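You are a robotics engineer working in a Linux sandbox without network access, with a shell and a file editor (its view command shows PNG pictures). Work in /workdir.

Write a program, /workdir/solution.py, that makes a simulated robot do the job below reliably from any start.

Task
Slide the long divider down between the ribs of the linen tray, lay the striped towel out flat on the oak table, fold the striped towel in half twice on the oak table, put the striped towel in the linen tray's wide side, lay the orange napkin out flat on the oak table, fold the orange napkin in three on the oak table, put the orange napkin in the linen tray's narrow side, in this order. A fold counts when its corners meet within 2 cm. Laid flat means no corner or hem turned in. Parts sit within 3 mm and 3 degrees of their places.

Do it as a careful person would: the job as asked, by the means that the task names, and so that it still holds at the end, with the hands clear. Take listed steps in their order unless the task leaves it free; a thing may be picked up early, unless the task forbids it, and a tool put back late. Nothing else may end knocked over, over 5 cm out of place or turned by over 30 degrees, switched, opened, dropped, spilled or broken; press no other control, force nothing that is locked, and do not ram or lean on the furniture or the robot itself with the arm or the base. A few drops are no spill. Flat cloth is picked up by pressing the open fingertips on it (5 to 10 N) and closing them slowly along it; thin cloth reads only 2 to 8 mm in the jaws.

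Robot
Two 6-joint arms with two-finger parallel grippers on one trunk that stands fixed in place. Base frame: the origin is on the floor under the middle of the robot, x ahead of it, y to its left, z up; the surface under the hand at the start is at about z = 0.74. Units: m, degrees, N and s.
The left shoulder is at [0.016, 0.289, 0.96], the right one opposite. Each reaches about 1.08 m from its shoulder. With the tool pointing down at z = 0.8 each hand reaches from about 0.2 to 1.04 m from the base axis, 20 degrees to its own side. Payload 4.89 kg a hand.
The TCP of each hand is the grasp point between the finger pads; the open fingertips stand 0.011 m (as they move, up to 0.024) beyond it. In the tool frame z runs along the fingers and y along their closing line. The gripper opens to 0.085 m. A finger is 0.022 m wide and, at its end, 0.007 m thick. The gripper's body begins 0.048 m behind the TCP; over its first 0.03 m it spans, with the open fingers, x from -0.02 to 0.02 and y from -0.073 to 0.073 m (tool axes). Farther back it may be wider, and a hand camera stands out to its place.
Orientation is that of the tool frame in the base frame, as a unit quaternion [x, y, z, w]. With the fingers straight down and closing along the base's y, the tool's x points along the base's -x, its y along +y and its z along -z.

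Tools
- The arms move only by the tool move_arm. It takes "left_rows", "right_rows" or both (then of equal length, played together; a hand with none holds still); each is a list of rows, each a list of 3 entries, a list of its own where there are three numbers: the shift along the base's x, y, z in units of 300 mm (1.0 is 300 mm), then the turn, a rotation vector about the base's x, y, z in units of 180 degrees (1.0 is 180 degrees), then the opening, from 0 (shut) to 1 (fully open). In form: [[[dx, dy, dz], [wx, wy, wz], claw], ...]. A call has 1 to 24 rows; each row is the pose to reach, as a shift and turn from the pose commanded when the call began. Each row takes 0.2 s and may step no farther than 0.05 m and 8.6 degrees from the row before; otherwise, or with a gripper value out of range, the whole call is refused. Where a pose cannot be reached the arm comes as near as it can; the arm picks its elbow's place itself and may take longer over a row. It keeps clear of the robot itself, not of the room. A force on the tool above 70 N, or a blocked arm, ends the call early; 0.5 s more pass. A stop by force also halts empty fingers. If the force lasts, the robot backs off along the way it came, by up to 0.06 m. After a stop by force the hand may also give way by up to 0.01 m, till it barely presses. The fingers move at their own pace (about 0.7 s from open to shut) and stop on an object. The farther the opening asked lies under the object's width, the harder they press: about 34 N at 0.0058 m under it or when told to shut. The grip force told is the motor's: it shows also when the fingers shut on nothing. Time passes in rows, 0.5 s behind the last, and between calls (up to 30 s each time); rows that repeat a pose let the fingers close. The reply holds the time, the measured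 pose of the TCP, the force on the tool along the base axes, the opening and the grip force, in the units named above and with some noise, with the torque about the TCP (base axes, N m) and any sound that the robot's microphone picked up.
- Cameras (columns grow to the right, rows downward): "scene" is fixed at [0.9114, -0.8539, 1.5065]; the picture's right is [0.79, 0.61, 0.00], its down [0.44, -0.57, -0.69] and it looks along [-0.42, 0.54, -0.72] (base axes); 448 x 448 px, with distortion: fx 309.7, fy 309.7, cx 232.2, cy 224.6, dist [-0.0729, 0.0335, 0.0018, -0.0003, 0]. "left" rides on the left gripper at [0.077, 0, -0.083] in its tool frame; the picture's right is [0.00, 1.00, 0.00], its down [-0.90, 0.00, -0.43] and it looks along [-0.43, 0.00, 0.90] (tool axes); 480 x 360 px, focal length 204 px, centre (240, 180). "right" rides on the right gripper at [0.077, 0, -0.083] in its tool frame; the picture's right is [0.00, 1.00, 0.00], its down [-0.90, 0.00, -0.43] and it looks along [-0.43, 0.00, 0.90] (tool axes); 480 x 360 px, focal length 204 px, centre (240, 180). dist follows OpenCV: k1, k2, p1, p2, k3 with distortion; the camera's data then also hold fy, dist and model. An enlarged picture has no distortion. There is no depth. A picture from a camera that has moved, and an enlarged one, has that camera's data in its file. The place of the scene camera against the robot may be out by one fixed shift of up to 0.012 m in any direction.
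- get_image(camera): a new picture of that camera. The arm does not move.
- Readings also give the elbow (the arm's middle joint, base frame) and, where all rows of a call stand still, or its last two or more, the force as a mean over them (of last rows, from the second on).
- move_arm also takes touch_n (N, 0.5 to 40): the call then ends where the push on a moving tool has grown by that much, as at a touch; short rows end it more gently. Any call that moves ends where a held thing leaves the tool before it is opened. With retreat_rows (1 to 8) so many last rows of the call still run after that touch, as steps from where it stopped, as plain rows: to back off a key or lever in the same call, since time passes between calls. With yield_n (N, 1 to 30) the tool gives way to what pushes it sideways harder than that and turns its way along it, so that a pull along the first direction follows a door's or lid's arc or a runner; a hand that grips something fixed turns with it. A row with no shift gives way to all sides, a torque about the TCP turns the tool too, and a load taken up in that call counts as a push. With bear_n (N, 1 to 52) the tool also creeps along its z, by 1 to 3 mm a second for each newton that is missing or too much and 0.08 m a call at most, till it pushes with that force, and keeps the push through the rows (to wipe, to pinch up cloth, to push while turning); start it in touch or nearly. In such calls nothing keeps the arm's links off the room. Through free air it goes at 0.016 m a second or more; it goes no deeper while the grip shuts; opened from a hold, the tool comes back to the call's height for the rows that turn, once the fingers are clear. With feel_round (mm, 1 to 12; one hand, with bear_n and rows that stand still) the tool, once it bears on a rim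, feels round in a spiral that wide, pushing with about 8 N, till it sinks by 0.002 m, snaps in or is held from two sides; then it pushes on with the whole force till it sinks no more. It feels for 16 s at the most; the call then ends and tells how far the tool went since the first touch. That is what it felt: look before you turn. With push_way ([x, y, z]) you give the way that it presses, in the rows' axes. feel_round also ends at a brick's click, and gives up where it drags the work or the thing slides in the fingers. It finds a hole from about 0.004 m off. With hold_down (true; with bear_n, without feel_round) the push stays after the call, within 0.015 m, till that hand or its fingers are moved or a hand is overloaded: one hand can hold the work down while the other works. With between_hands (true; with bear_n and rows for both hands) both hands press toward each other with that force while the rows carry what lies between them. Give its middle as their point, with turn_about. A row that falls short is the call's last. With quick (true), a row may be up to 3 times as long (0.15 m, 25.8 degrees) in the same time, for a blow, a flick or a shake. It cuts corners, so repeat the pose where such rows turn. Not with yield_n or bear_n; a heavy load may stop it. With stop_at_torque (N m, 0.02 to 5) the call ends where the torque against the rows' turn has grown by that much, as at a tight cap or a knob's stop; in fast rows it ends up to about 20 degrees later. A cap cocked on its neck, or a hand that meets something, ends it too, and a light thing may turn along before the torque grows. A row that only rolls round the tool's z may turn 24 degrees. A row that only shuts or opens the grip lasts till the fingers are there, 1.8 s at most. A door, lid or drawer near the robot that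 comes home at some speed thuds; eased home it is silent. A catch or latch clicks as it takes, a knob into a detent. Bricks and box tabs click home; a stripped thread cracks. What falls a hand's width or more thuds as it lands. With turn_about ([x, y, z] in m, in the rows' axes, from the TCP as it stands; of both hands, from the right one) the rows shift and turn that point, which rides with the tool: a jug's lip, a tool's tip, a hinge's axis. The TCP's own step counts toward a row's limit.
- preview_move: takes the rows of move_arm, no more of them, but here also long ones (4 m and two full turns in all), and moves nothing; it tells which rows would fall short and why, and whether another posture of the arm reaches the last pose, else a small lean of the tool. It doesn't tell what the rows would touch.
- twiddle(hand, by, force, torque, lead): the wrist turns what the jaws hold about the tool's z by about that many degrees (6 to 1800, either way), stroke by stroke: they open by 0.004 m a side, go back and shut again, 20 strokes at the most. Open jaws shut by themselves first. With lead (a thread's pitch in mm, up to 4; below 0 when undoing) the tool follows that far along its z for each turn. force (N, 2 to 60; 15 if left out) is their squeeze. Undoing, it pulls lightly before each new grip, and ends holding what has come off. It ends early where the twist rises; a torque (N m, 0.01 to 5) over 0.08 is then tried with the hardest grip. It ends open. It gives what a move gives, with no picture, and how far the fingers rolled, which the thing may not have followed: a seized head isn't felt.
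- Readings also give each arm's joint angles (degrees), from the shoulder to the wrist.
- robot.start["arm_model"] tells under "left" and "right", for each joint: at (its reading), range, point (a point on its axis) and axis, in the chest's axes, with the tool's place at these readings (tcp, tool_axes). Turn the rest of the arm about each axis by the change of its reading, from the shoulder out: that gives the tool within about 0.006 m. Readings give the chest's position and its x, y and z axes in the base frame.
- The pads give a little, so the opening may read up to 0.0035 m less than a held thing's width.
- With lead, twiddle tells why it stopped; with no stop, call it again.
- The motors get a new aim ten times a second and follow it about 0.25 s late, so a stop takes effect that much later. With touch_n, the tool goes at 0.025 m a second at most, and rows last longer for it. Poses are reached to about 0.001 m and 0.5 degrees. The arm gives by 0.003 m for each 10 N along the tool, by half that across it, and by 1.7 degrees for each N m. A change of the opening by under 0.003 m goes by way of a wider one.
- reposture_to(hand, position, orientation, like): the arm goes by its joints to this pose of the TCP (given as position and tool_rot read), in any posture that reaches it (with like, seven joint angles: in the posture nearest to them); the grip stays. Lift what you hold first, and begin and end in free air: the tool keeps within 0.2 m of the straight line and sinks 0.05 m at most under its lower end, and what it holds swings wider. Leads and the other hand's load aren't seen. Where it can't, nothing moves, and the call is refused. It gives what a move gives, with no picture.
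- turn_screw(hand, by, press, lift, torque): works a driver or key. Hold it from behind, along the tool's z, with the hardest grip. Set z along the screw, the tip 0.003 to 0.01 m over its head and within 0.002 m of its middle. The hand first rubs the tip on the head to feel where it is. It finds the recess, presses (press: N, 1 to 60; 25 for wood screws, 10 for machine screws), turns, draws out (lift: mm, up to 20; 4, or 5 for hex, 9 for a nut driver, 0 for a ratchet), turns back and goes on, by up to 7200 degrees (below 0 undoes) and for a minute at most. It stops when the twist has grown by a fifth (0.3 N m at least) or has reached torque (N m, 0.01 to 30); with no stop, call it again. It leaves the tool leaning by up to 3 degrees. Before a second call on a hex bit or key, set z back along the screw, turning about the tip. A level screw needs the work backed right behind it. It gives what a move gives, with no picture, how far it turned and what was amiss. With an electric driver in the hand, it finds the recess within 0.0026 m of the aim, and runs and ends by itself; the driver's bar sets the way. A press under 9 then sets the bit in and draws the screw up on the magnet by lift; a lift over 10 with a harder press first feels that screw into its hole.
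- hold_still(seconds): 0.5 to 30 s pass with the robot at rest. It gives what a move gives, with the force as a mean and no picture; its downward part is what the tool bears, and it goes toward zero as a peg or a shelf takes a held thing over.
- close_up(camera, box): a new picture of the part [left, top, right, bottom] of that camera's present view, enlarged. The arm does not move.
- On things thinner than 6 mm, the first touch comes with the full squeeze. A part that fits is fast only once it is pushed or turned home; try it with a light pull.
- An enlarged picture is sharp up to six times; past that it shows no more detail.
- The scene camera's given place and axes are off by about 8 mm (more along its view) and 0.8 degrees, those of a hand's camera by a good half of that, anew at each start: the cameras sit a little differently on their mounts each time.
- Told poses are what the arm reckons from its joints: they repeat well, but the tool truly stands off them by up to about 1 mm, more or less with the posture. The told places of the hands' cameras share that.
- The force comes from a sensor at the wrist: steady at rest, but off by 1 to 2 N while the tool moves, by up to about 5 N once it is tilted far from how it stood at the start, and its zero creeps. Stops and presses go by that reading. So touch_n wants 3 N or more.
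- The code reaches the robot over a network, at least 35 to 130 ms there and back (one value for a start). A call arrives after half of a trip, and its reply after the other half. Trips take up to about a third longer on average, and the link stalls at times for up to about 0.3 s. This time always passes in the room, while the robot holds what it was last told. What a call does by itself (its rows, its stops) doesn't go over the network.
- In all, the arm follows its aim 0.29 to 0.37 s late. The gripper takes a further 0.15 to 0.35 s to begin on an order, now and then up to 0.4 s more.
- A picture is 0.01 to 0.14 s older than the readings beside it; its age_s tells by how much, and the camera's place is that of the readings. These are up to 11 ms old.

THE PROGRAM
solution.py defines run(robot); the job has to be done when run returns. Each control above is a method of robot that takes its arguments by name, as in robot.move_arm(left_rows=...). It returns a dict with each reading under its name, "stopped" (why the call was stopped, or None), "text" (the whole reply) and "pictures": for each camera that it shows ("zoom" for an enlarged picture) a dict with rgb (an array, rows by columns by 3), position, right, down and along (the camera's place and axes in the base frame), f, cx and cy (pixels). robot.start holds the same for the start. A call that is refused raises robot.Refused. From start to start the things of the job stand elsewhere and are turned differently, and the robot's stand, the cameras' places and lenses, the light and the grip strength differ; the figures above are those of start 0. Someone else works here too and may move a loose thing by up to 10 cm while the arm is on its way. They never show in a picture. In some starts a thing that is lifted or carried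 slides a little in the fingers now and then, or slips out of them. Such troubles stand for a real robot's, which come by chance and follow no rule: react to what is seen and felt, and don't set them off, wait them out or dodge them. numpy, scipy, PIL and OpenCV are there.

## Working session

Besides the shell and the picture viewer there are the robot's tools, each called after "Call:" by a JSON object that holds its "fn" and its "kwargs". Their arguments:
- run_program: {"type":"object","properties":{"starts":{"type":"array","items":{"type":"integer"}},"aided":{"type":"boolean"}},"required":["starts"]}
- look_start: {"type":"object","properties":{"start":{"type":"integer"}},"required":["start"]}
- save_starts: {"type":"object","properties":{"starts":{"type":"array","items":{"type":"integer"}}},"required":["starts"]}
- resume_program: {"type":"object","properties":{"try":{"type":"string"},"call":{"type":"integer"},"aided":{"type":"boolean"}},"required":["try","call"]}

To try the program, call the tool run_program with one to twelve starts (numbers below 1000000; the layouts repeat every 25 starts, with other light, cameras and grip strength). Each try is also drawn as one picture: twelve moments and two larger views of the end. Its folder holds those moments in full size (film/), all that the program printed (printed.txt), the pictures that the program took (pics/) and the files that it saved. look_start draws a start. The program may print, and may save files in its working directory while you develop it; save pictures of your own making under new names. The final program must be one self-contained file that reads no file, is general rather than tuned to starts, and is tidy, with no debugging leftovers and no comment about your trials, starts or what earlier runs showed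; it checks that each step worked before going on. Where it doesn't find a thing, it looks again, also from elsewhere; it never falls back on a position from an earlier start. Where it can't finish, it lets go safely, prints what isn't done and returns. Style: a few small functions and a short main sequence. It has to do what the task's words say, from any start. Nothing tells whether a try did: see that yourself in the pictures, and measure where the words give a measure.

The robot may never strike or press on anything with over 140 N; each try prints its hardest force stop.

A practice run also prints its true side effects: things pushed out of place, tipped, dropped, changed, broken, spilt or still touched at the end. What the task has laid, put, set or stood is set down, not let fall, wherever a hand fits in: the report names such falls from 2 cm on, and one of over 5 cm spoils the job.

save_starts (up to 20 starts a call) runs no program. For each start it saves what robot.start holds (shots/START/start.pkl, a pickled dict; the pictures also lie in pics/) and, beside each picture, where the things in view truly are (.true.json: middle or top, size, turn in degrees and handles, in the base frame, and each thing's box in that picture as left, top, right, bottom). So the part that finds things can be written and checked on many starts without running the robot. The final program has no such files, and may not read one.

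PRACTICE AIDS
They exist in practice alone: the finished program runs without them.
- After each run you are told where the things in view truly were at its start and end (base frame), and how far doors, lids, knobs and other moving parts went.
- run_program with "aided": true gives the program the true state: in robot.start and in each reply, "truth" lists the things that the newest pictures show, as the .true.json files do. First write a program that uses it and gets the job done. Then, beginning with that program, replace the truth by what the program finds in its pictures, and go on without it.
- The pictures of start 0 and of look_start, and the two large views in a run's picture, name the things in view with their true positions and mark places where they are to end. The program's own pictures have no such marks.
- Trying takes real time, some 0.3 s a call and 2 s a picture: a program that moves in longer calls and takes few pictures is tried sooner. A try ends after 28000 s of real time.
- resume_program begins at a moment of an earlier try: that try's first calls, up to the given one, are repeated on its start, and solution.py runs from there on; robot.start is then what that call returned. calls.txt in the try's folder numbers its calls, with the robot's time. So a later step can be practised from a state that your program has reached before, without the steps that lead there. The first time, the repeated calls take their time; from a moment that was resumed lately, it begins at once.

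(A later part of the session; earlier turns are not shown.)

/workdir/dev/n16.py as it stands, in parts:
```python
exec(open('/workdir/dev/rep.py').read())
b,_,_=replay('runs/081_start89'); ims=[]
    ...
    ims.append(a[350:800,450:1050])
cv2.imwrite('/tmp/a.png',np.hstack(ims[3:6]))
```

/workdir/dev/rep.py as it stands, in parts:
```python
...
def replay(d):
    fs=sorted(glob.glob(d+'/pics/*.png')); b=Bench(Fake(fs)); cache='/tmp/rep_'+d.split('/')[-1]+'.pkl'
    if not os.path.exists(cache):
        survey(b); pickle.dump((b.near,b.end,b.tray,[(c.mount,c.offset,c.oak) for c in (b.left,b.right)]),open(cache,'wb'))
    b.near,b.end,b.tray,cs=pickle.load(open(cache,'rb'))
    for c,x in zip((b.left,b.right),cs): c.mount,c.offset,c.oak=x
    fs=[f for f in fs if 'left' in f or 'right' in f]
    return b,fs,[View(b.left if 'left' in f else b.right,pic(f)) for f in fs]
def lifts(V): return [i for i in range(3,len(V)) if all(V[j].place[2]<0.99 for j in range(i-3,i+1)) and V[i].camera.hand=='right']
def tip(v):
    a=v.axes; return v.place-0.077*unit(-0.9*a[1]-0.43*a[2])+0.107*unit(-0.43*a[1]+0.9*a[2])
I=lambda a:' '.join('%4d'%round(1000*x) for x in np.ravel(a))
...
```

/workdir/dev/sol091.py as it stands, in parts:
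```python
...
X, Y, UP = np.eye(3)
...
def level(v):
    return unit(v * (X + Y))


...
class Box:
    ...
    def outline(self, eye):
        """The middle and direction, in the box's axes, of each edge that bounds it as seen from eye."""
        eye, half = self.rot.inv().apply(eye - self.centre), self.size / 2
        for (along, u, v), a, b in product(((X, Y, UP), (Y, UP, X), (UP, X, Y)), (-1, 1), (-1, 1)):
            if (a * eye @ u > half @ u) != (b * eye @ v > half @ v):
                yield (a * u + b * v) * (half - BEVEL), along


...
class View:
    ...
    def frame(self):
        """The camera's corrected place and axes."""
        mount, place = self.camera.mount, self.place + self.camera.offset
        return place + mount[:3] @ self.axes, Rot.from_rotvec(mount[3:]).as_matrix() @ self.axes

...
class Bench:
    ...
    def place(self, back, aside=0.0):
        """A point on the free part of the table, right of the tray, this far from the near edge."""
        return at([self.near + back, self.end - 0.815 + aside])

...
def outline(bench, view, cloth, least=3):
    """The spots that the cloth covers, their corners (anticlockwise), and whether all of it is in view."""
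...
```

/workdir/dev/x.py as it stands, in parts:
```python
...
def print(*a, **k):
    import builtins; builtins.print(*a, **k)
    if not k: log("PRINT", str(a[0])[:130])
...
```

View /tmp/f3.png

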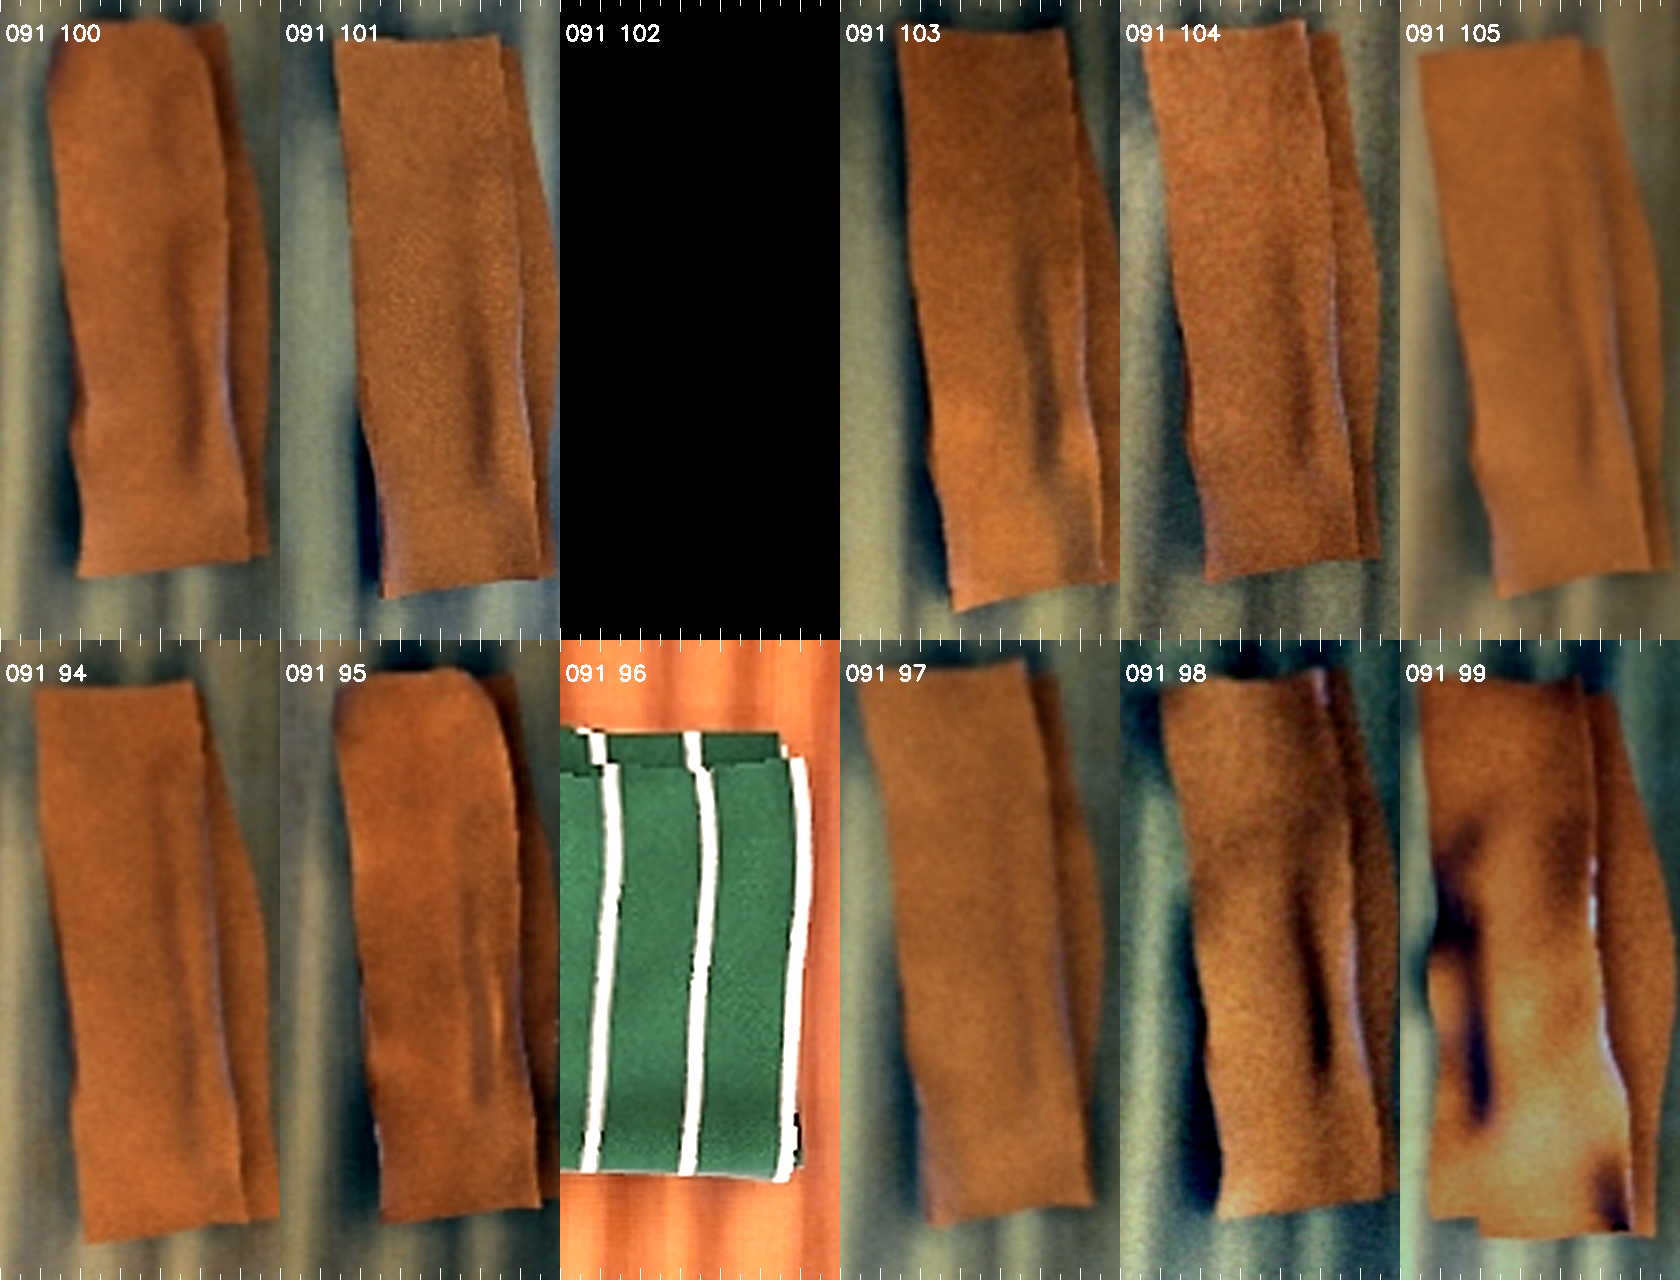

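View /tmp/end.png

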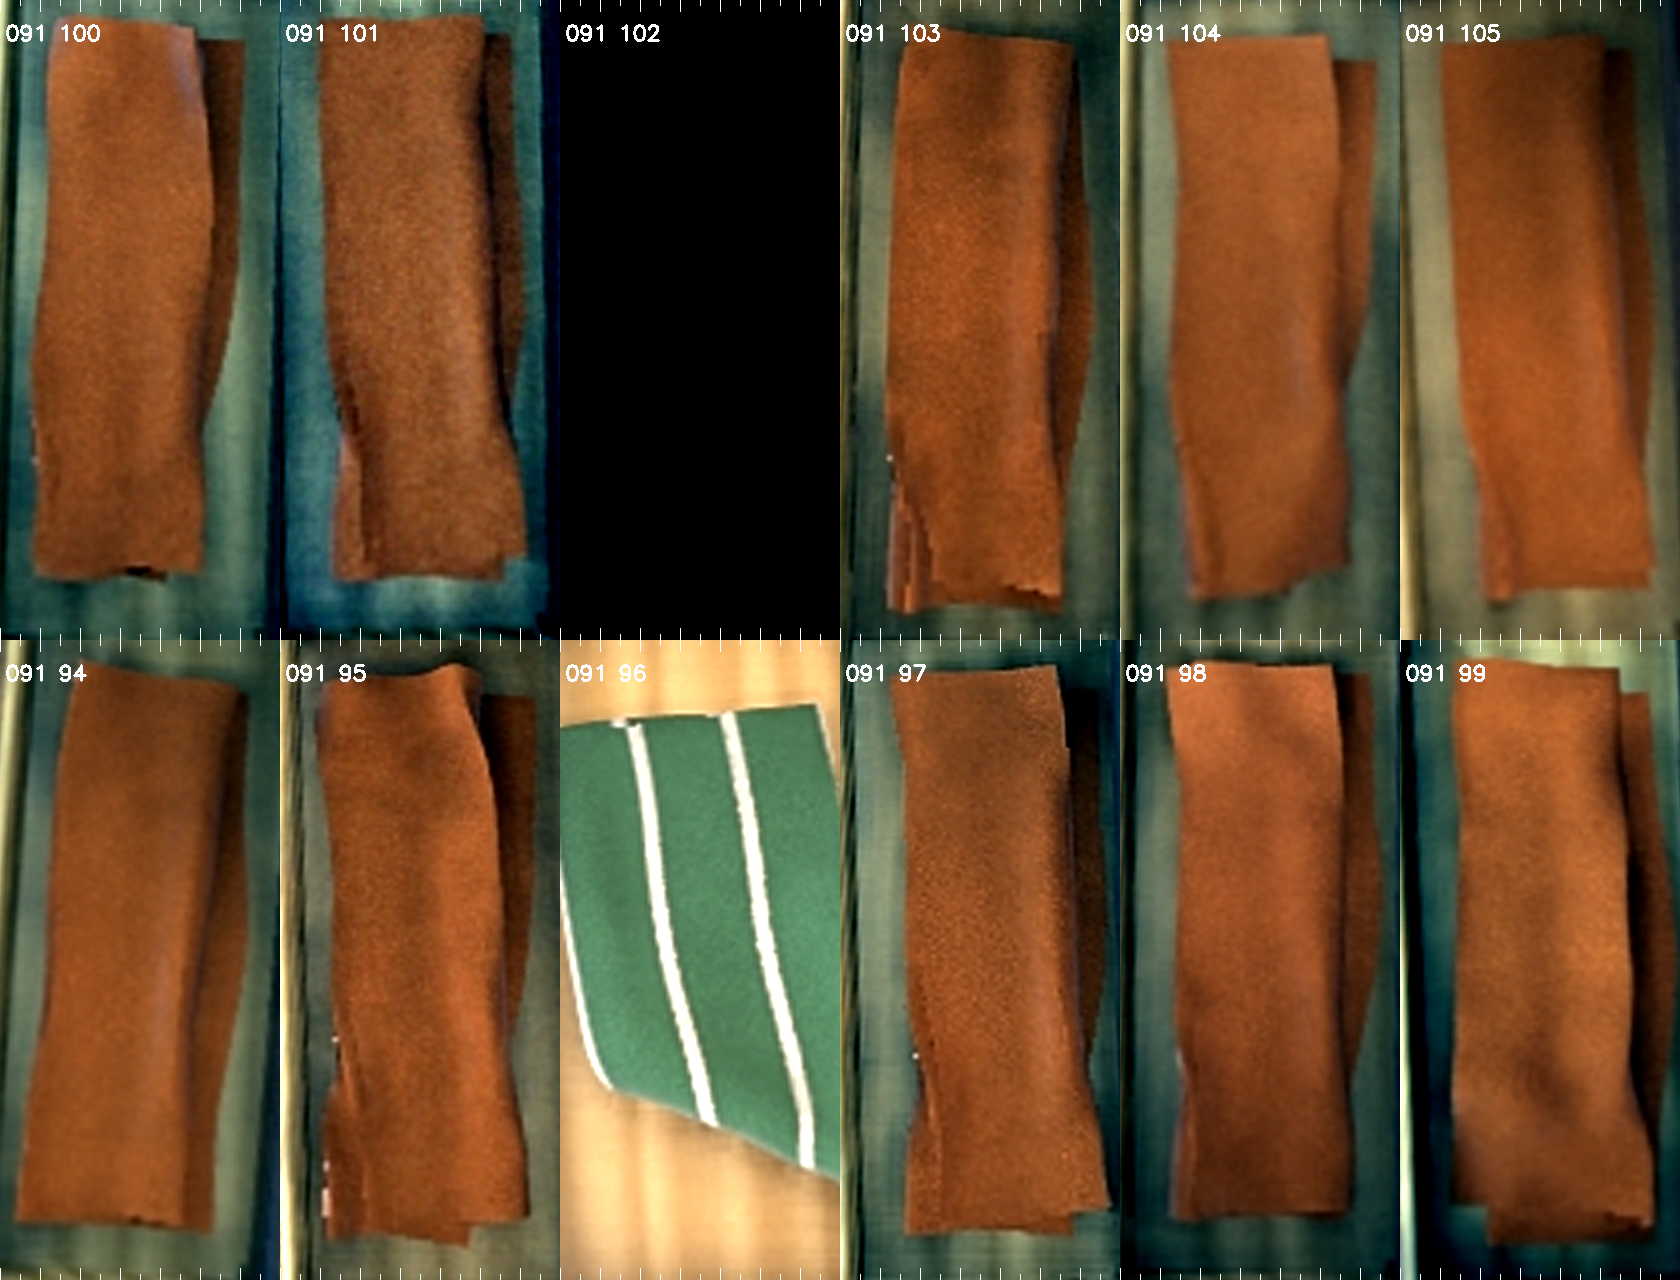

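```bash
cd /workdir; cat > dev/n17.py <<'E'
exec(open('/workdir/dev/rep.py').read())
from multiprocessing import Pool
def one(d):
    b,fs,V=replay(d); out=d[5:]; ims=[]
    for v in V[lifts(V)[0]:] if lifts(V) else []:
        if v.place[2]>0.87 or abs(v.axes[0][2])<0.45: continue
        s=1 if v.camera.hand=='left' else -1
        ahead=s*level(v.axes[0]); sp=outline(b,v,nap,1)[0]; o=np.cross(UP,ahead)*s
        if sp is None: out+=' none'; continue
        lower, upper = (sp[np.argmax(sp @ (o / 2 + ahead * sign))] for sign in (1, -1)); ray = v.frame()[0] - upper
        F,T=(lower-tip(v))@ahead,(tip(v)-upper-ray*0.018/ray[2])@ahead; out+=(' | L' if s>0 else ' R')+I([F,T])
        if s>0:
            a=cv2.resize(np.uint8(v.rgb[120:270,140:330,::-1]),None,fx=1.7,fy=1.7); cv2.putText(a,d[14:],(5,20),0,.7,(255,255,255),2); ims.append(a)
    return out,np.vstack([ims[0],ims[-1]])
R=Pool(6).map(one,[f'runs/091_start{s}' for s in (94,95,97,98,99,100,101,103,104,105)])
print('\n'.join(r[0] for r in R))
cv2.imwrite('/tmp/a.png',np.vstack([np.hstack([r[1] for r in R[i:i+5]]) for i in (0,5)]))
E
timeout 100 python3 dev/n17.py; cat dev/p/4_divider.py
```

```text
091_start94 | L  28   62 R  37   52 | L  24   63 R  36   52
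091_start95 | L  27   43 R  33   54
091_start97 | L  29   51 R  23   57 | L  27   58 R  23   57
091_start98 | L  30   38 R  29   62 | L  26   41 R  29   60
091_start99 | L  30   56 R  25   60 | L  24   57 R  25   59
091_start100 | L  29   40 R  30   62 | L  25   44 R  30   62
091_start101 | L  29   59 R  28   59 | L  27   62 R  26   59 | L  26   63 R  26   59 | L  24   63 R  26   59
091_start103 | L  27   68 R  35   55 | L  24   67 R  34   54 | L  18   63 R  34   54
091_start104 | L  30   52 R  29   57 | L  27   61 R  29   57 | L  24   58 R  29   57
091_start105 | L  28   55 R  33   54
def refind_tray(bench):
    """Measure the tray anew; it may have been nudged or moved."""
    tray, share = fit(bench.tray, rim_views(bench.watch(), bench.tray), ON_TABLE, (0.003, 0.0015))
    for offset in ([-0.1, -0.25, 0.48], [0, -0.3, 0.4], [-0.15, -0.15, 0.45]):
        if share > 0.6:
            bench.tray = tray
            return tray
        view = bench.right.look(bench.tray.centre, offset, 90)
        tray = spot_tray(bench, [view])
        tray, share = fit(tray, rim_views(view, tray), ON_TABLE, (0.008, 0.003, 0.0015))
        bench.watch()
    raise Again("the tray is not seen clearly")


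# ---------------------------------------------------------------- divider

def end_views(view, divider):
    return view.camera.close_ups(view, divider.point(np.outer([-0.12, 0.12], X)))


def sight_divider(bench, target, offset):
    """The darkest bar in a view: how clear it is, its middle, the eye, the rays to its ends, and close-ups."""
    view = bench.left.look(target, offset, -90 * np.sign(offset[1]))
    (eye, _), table = view.frame(), bench.table(0.005)
    points = table + (eye - table) * 0.03 / (eye[2] - TABLE)   # at the divider's height, seen against the table
    dark = np.clip(view.colours(points) @ DARK_WOOD - 0.05, 0, 0.3)
    dark -= cv2.blur(np.nan_to_num(dark), (21, 21)) / cv2.blur(np.isfinite(dark) + 1e-6, (21, 21))
    score, centre, yaw = best_rectangle(points, dark, (DIVIDER_SIZE[0], 0.03), range(-90, 90, 2))
    bar = Box(centre, turn(UP, yaw), DIVIDER_SIZE, DARK_WOOD)
    return score, centre, eye, unit(bar.point(np.outer([-0.17, 0.17], X)) - eye), end_views(view, bar)


def crossing(eyes, rays):
    """The point nearest to all rays."""
    across = [np.eye(3) - np.outer(ray, ray) for ray in rays]
    return np.linalg.solve(sum(across), sum(a @ eye for a, eye in zip(across, eyes)))


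def find_divider(bench, target):
    """Look at the divider from both sides and from above; it may stand, lean or lie anywhere about the tray."""
    for back, aside, needed in ((0.06, 0.24, 0.55), (0.1, 0.22, 0.55), (0.06, 0.16, 0.45), (0.03, 0.12, 0.35)):
        sights = [sight_divider(bench, target, [-back, y, 0.45]) for y in (-aside, aside)]
        _, _, eyes, rays, close = zip(*sights)
        (a, b), target = (crossing(eyes, pair) for pair in zip(*rays)), at(best(sights)[1])
        slope = np.degrees(np.arcsin(unit(b - a)[2]))
        guess, fits = Box((a + b) / 2, turn(UP, heading(b - a)) * turn(Y, -slope), DIVIDER_SIZE, DARK_WOOD), []
        if length(guess.centre - target) > 0.12:
            continue
        views = sum(close, end_views(bench.left.look(guess.centre, [-back, 0.02, 0.4], -90), guess))
        for roll in (0, -0.6, 0.6, 1.5):
            divider, share = fit(guess.moved(np.r_[0, 0, 0, roll, 0, 0]), views, ANY_WAY, (0.02, 0.012, 0.008, 0.004))
            lowest = divider.centre[2] - abs(divider.rot.as_matrix()[2]) @ DIVIDER_SIZE / 2
            if share > needed and length(divider.centre - guess.centre) < 0.04 and -0.007 < lowest - TABLE < 0.055:
                fits.append((share + 0.1 * (abs(divider.rot.apply(Y)[2]) < 0.1), divider))
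        if fits:
            _, divider = best(fits)
            return divider.moved(np.r_[0, 0, 0, np.pi * (divider.rot.apply(UP) @ (Y + UP) < 0), 0, 0])
    raise Again("the divider is not found")


def in_hand(arms, spot, hold):
    """Where the divider is when the fingertips are at spot and the tool is turned as hold, in its axes."""
    p, rot = arms.pose("left")
    return Box(p - (rot * hold.inv()).apply(spot), rot * hold.inv(), DIVIDER_SIZE, DARK_WOOD)


def take(arms, divider, spot, hold, width):
    """Grip the divider at spot, or up to 11 mm short of it if the fingertips meet something."""
    p, rot = divider.point(spot), divider.rot * hold
    back = rot.apply(-UP)
    arms.go({"left": (p + back * 0.07 + UP * 0.08, rot, width + 0.022)}, {"left": (p + back * 0.055,)})
    if arms.go({"left": (p,)}, touch_n=5):
        arms.shift(["left"], back * 0.0005)
    short = length(arms.pose("left")[0] - p)
    if short < 0.011:
        arms.shift(["left"], 0, 0.0, rows=3, hold=3)
    if abs(arms.width("left") - width) > 0.005:
        arms.shift(["left"], 0, width + 0.022, hold=2)
        arms.shift(["left"], back * (0.055 - short))
        raise Again("the divider is not gripped")
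    return in_hand(arms, spot - hold.apply(UP * short), hold)


def carry(arms, divider, *places, **options):
    """Bring the held divider through these places (centre, orientation); returns where it then is."""
    p, rot = arms.pose("left")
    spot, hold = divider.rot.inv().apply(p - divider.centre), divider.rot.inv() * rot
    arms.go(*({"left": (centre + turned.apply(spot), turned * hold)} for centre, turned in places),
            step=0.025, **options)
    if arms.width("left") < 0.003:
        raise Again("the divider slipped out of the fingers")
    return in_hand(arms, spot, hold)


def lay_on_edge(bench, divider):
    """Put a divider that lies flat over the table's left edge, so that a finger gets under it."""
    arms, ledge = bench.arms, [bench.near + 0.29, bench.end - 0.009]
    lying = turn(UP, -15) * turn(X, -90)
    tilt = np.clip(np.arcsin(divider.rot.apply(UP)[2]), -0.3, 0.3)   # following it would put a finger on the table
    divider = take(arms, divider.moved(np.r_[0, 0, 0, -tilt, 0, 0]), Y * 0.012, turn(X, 90) * tool(), DIVIDER_SIZE[2])
    divider = carry(arms, divider, (at(divider.centre, 0.075), divider.rot),
                    (at(ledge - Y[:2] * 0.02, 0.065), lying), (at(ledge, 0.025), lying))
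    divider = carry(arms, divider, (at(ledge, 0.003), lying), touch_n=4)
    arms.shift(["left"], 0, 0.07, rows=3, hold=2)
    arms.shift(["left"], UP * 0.12)
    return replace(divider, centre=at(divider.centre, DIVIDER_SIZE[1] / 2))


def slide_clear(bench, divider, tries=3):
    """Slide a fallen divider under the fingertips to where there is room to grip it."""
    arms, tray, start = bench.arms, bench.tray, at(divider.centre)
    across, along = tray.rot.inv().apply(start - tray.centre)[1], level(divider.rot.apply(X))
    goal = at(tray.point(Y * (WIDE_SIDE if across > SLOT else NARROW_SIDE)[0]))
    if abs(across) > TRAY_SIZE[1] / 2:
        goal = at([bench.near + 0.19, tray.point([-0.2, across + 0.005 * np.sign(across), 0])[1]])
    fallen = divider.rot.apply(UP)[2] < 0.93 and divider.centre[2] < TABLE + 0.04
    if not (tries and fallen) or start[1] > bench.end - 0.06 or length(goal - start) < 0.025:
        return divider
    arms.go({"left": (divider.centre + UP * 0.12, tool(heading(along) - 90), 0.04)},
            {"left": (divider.centre + UP * 0.035,)})
    arms.go({"left": (start,)}, touch_n=6)
    arms.shift(["left"], goal - start, step=0.012, bear_n=PRESS)
    arms.aim["left"] = (*arms.pose("left"), 0.04)
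    arms.shift(["left"], UP * 0.1)
    return slide_clear(bench, find_divider(bench, goal), tries - 1)


def pick_up_divider(bench):
    bench.park("right")
    divider, spot = slide_clear(bench, find_divider(bench, at(bench.tray.centre + Y * 0.22))), -UP * 0.009
    if divider.rot.apply(UP)[2] < 0.7:
        spot = np.array([-0.06, 0, 0.004])
        if divider.point(spot)[1] < bench.end + 0.006:
            divider = lay_on_edge(bench, divider)
    return take(bench.arms, divider, spot, tool(), DIVIDER_SIZE[1])


def measure_divider(bench, divider):
    """Where the divider truly is in the plane of the slot; it can shift and tilt in the fingers."""
    view = bench.right.look()
    divider, _ = fit(divider, [view], IN_ITS_PLANE, (0.025, 0.015, 0.008))
    return fit(divider, end_views(view, divider), IN_ITS_PLANE, (0.008, 0.004))


def raised(divider):
    """How far the higher end of the upright divider is above its seat."""
    return divider.point(np.outer([-0.5, 0.5], X) * DIVIDER_SIZE)[:, 2].max() - TABLE - SEAT


def insert_divider(bench):
    """Lower the divider with a small wiggle, so that each end finds its way between the ribs."""
    arms, divider = bench.arms, pick_up_divider(bench)
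    for aside in (0, 0.0015, -0.0015, 0.003, -0.003, 0, 0.005, -0.005, 0.002, -0.002):
        divider = carry(arms, divider, (at(divider.centre, 0.09), divider.rot),
                        (at(divider.centre, 0.09), turn(UP, heading(divider.rot.apply(X)))),
                        (at(bench.tray.point(Y * 0.26), 0.09), bench.tray.rot))
        tray = refind_tray(bench)
        seat, (divider, _) = at(tray.point(Y * SLOT), SEAT), measure_divider(bench, divider)
        divider = carry(arms, divider, (at(divider.centre, 0.09), tray.rot), (seat + UP * 0.055, tray.rot), hold=2)
        divider, _ = measure_divider(bench, divider)
        wiggle = [(seat + Y * aside + way(45 * k) * 0.0028 + UP * (0.042 - k * 0.0003),
                   turn(UP, 0.6 * np.sin(0.5 * k)) * tray.rot) for k in range(45)]
        divider, _ = measure_divider(bench, carry(arms, divider, *wiggle, (seat + Y * aside + UP * 0.026, tray.rot)))
        if raised(divider) < 0.031:
            divider = carry(arms, divider, (at(divider.centre, SEAT - 0.003), divider.rot), touch_n=12)
            divider, _ = measure_divider(bench, divider)
            if raised(divider) < 0.008:
                break
    else:
        raise Failed("the divider does not go between the ribs")
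    arms.shift(["left"], 0, 0.03, rows=3, hold=2)
    arms.shift(["left"], UP * 0.15)
    divider, share = measure_divider(bench, replace(divider, centre=seat, rot=tray.rot))
    if share < 0.4 or abs(raised(divider)) > 0.006:
        raise Again("the divider is not seated")
```

View /tmp/a.png

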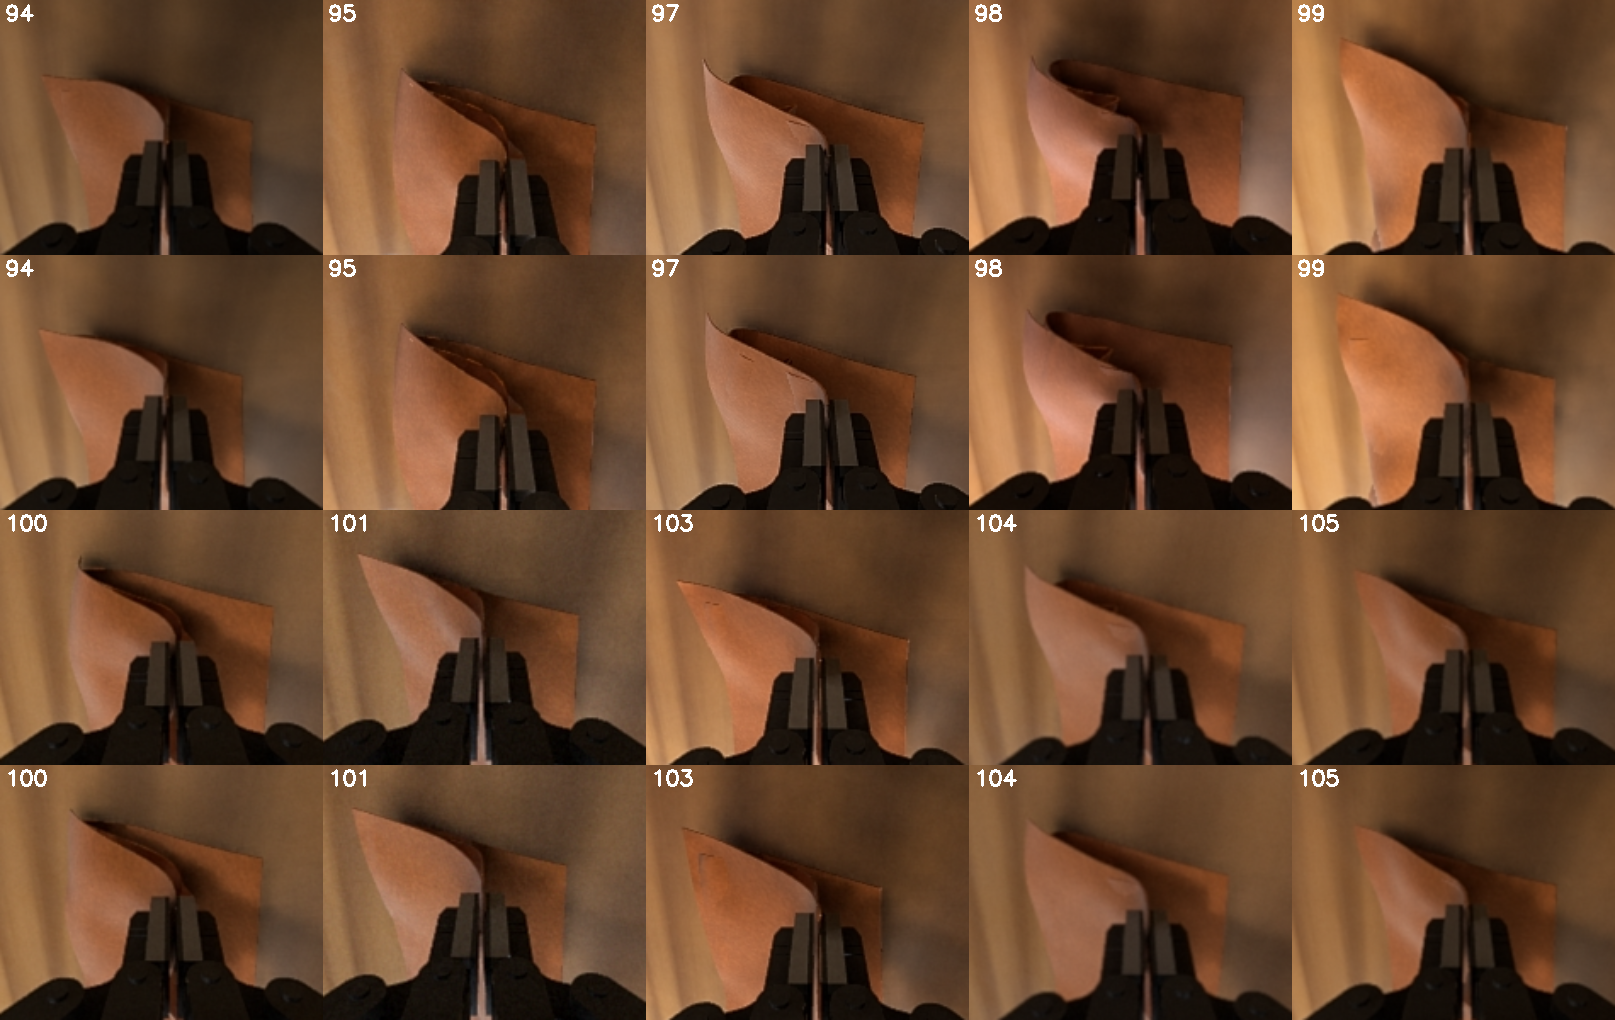

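```bash
cd /workdir; python3 - <<'E'
import glob,cv2,numpy as np
def sheet(fs,n):
    ims=[]
    for f in fs:
        a=cv2.resize(cv2.imread(f),(360,270)); cv2.putText(a,f.split('/')[-1][:-4],(5,20),0,.6,(255,255,0),2); ims.append(a)
    while len(ims)%n: ims.append(a*0)
    return np.vstack([np.hstack(ims[i:i+n]) for i in range(0,len(ims),n)])
a=[f for f in sorted(glob.glob('runs/091_start96/pics/*.png')) if 'zoom' not in f][-10:]
b=sorted(glob.glob('runs/091_start102/pics/*.png'))
print(' '.join(f.split('/')[-1][:5] for f in b))
cv2.imwrite('/tmp/b.png',sheet(a+b[26:31]+[f for f in b[31:] if 'zoom' not in f][:10],5))
E
```

```text
000_l 000_r 000_s 004_l 006_l 009_l 011_l 012_z 013_z 014_z 015_z 018_l 019_z 020_z 021_z 022_z 026_l 027_z 028_z 029_z 030_z 034_r 035_z 036_z 037_z 038_z 042_r 043_z 044_z 045_z 046_z 050_l 051_z 052_z 056_l 057_z 058_z 060_l 061_z 062_z 071_r 072_z 073_z 074_z 075_z 077_r 078_z 079_z 080_z 081_z 084_r 086_r 087_z 088_z 089_z 090_z 092_r 095_r 096_z 097_z 098_z 099_z 101_r 112_l 113_z 114_z 118_l 119_z 120_z 122_l 123_z 124_z 132_r 133_z 134_z 135_z 136_z 139_r 140_z 141_z 142_z 143_z 145_r 147_r 148_z 149_z 150_z 151_z 153_r 156_r 157_z 158_z 159_z 160_z 162_r 172_l 173_z 174_z 177_l 178_z 179_z 182_l 183_z 184_z 191_r 192_z 193_z 194_z 195_z 198_r 199_z 200_z 201_z 202_z 204_r 206_r 207_z 208_z 209_z 210_z 212_r 214_r 215_z 216_z 217_z 218_z 221_r 230_l 231_z 232_z 235_l 236_z 237_z 240_l 241_z 242_z 249_r 250_z 251_z 252_z 253_z 255_r 256_z 257_z 258_z 259_z 261_r 263_r 264_z 265_z 266_z 267_z 270_r 272_r 273_z 274_z 275_z 276_z 278_r 287_l 288_z 289_z 292_l 293_z 294_z 296_l 297_z 298_z 305_r 306_z 307_z 308_z 309_z 311_r 312_z 313_z 314_z 315_z 318_r 320_r 321_z 322_z 323_z 324_z 326_r 328_r 329_z 330_z 331_z 332_z 334_r 343_l 344_z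 345_z 348_l 349_z 350_z 353_l 354_z 355_z 361_r 362_z 363_z 364_z 365_z 368_r 369_z 370_z 371_z 372_z 374_r 376_r 377_z 378_z 379_z 380_z 382_r 384_r 385_z 386_z 387_z 388_z 390_r 399_l 400_z 401_z 404_l 405_z 406_z 408_l 409_z 410_z 417_r 418_z 419_z 420_z 421_z 423_r 424_z 425_z 426_z 427_z 429_r 431_r 432_z 433_z 434_z 435_z 437_r 440_r 441_z 442_z 443_z 444_z 446_r 454_l 455_z 456_z 460_l 461_z 462_z 464_l 465_z 466_z 472_r 473_z 474_z 475_z 476_z 478_r 479_z 481_z 482_z 483_z 485_r 487_r 488_z 489_z 490_z 491_z 493_r 495_r 496_z 497_z 498_z 499_z 501_r 510_l 511_z 512_z 515_l 516_z 517_z 519_l 520_z 521_z 532_l 533_z 534_z 537_l 538_z 539_z 541_l 542_z 543_z
```

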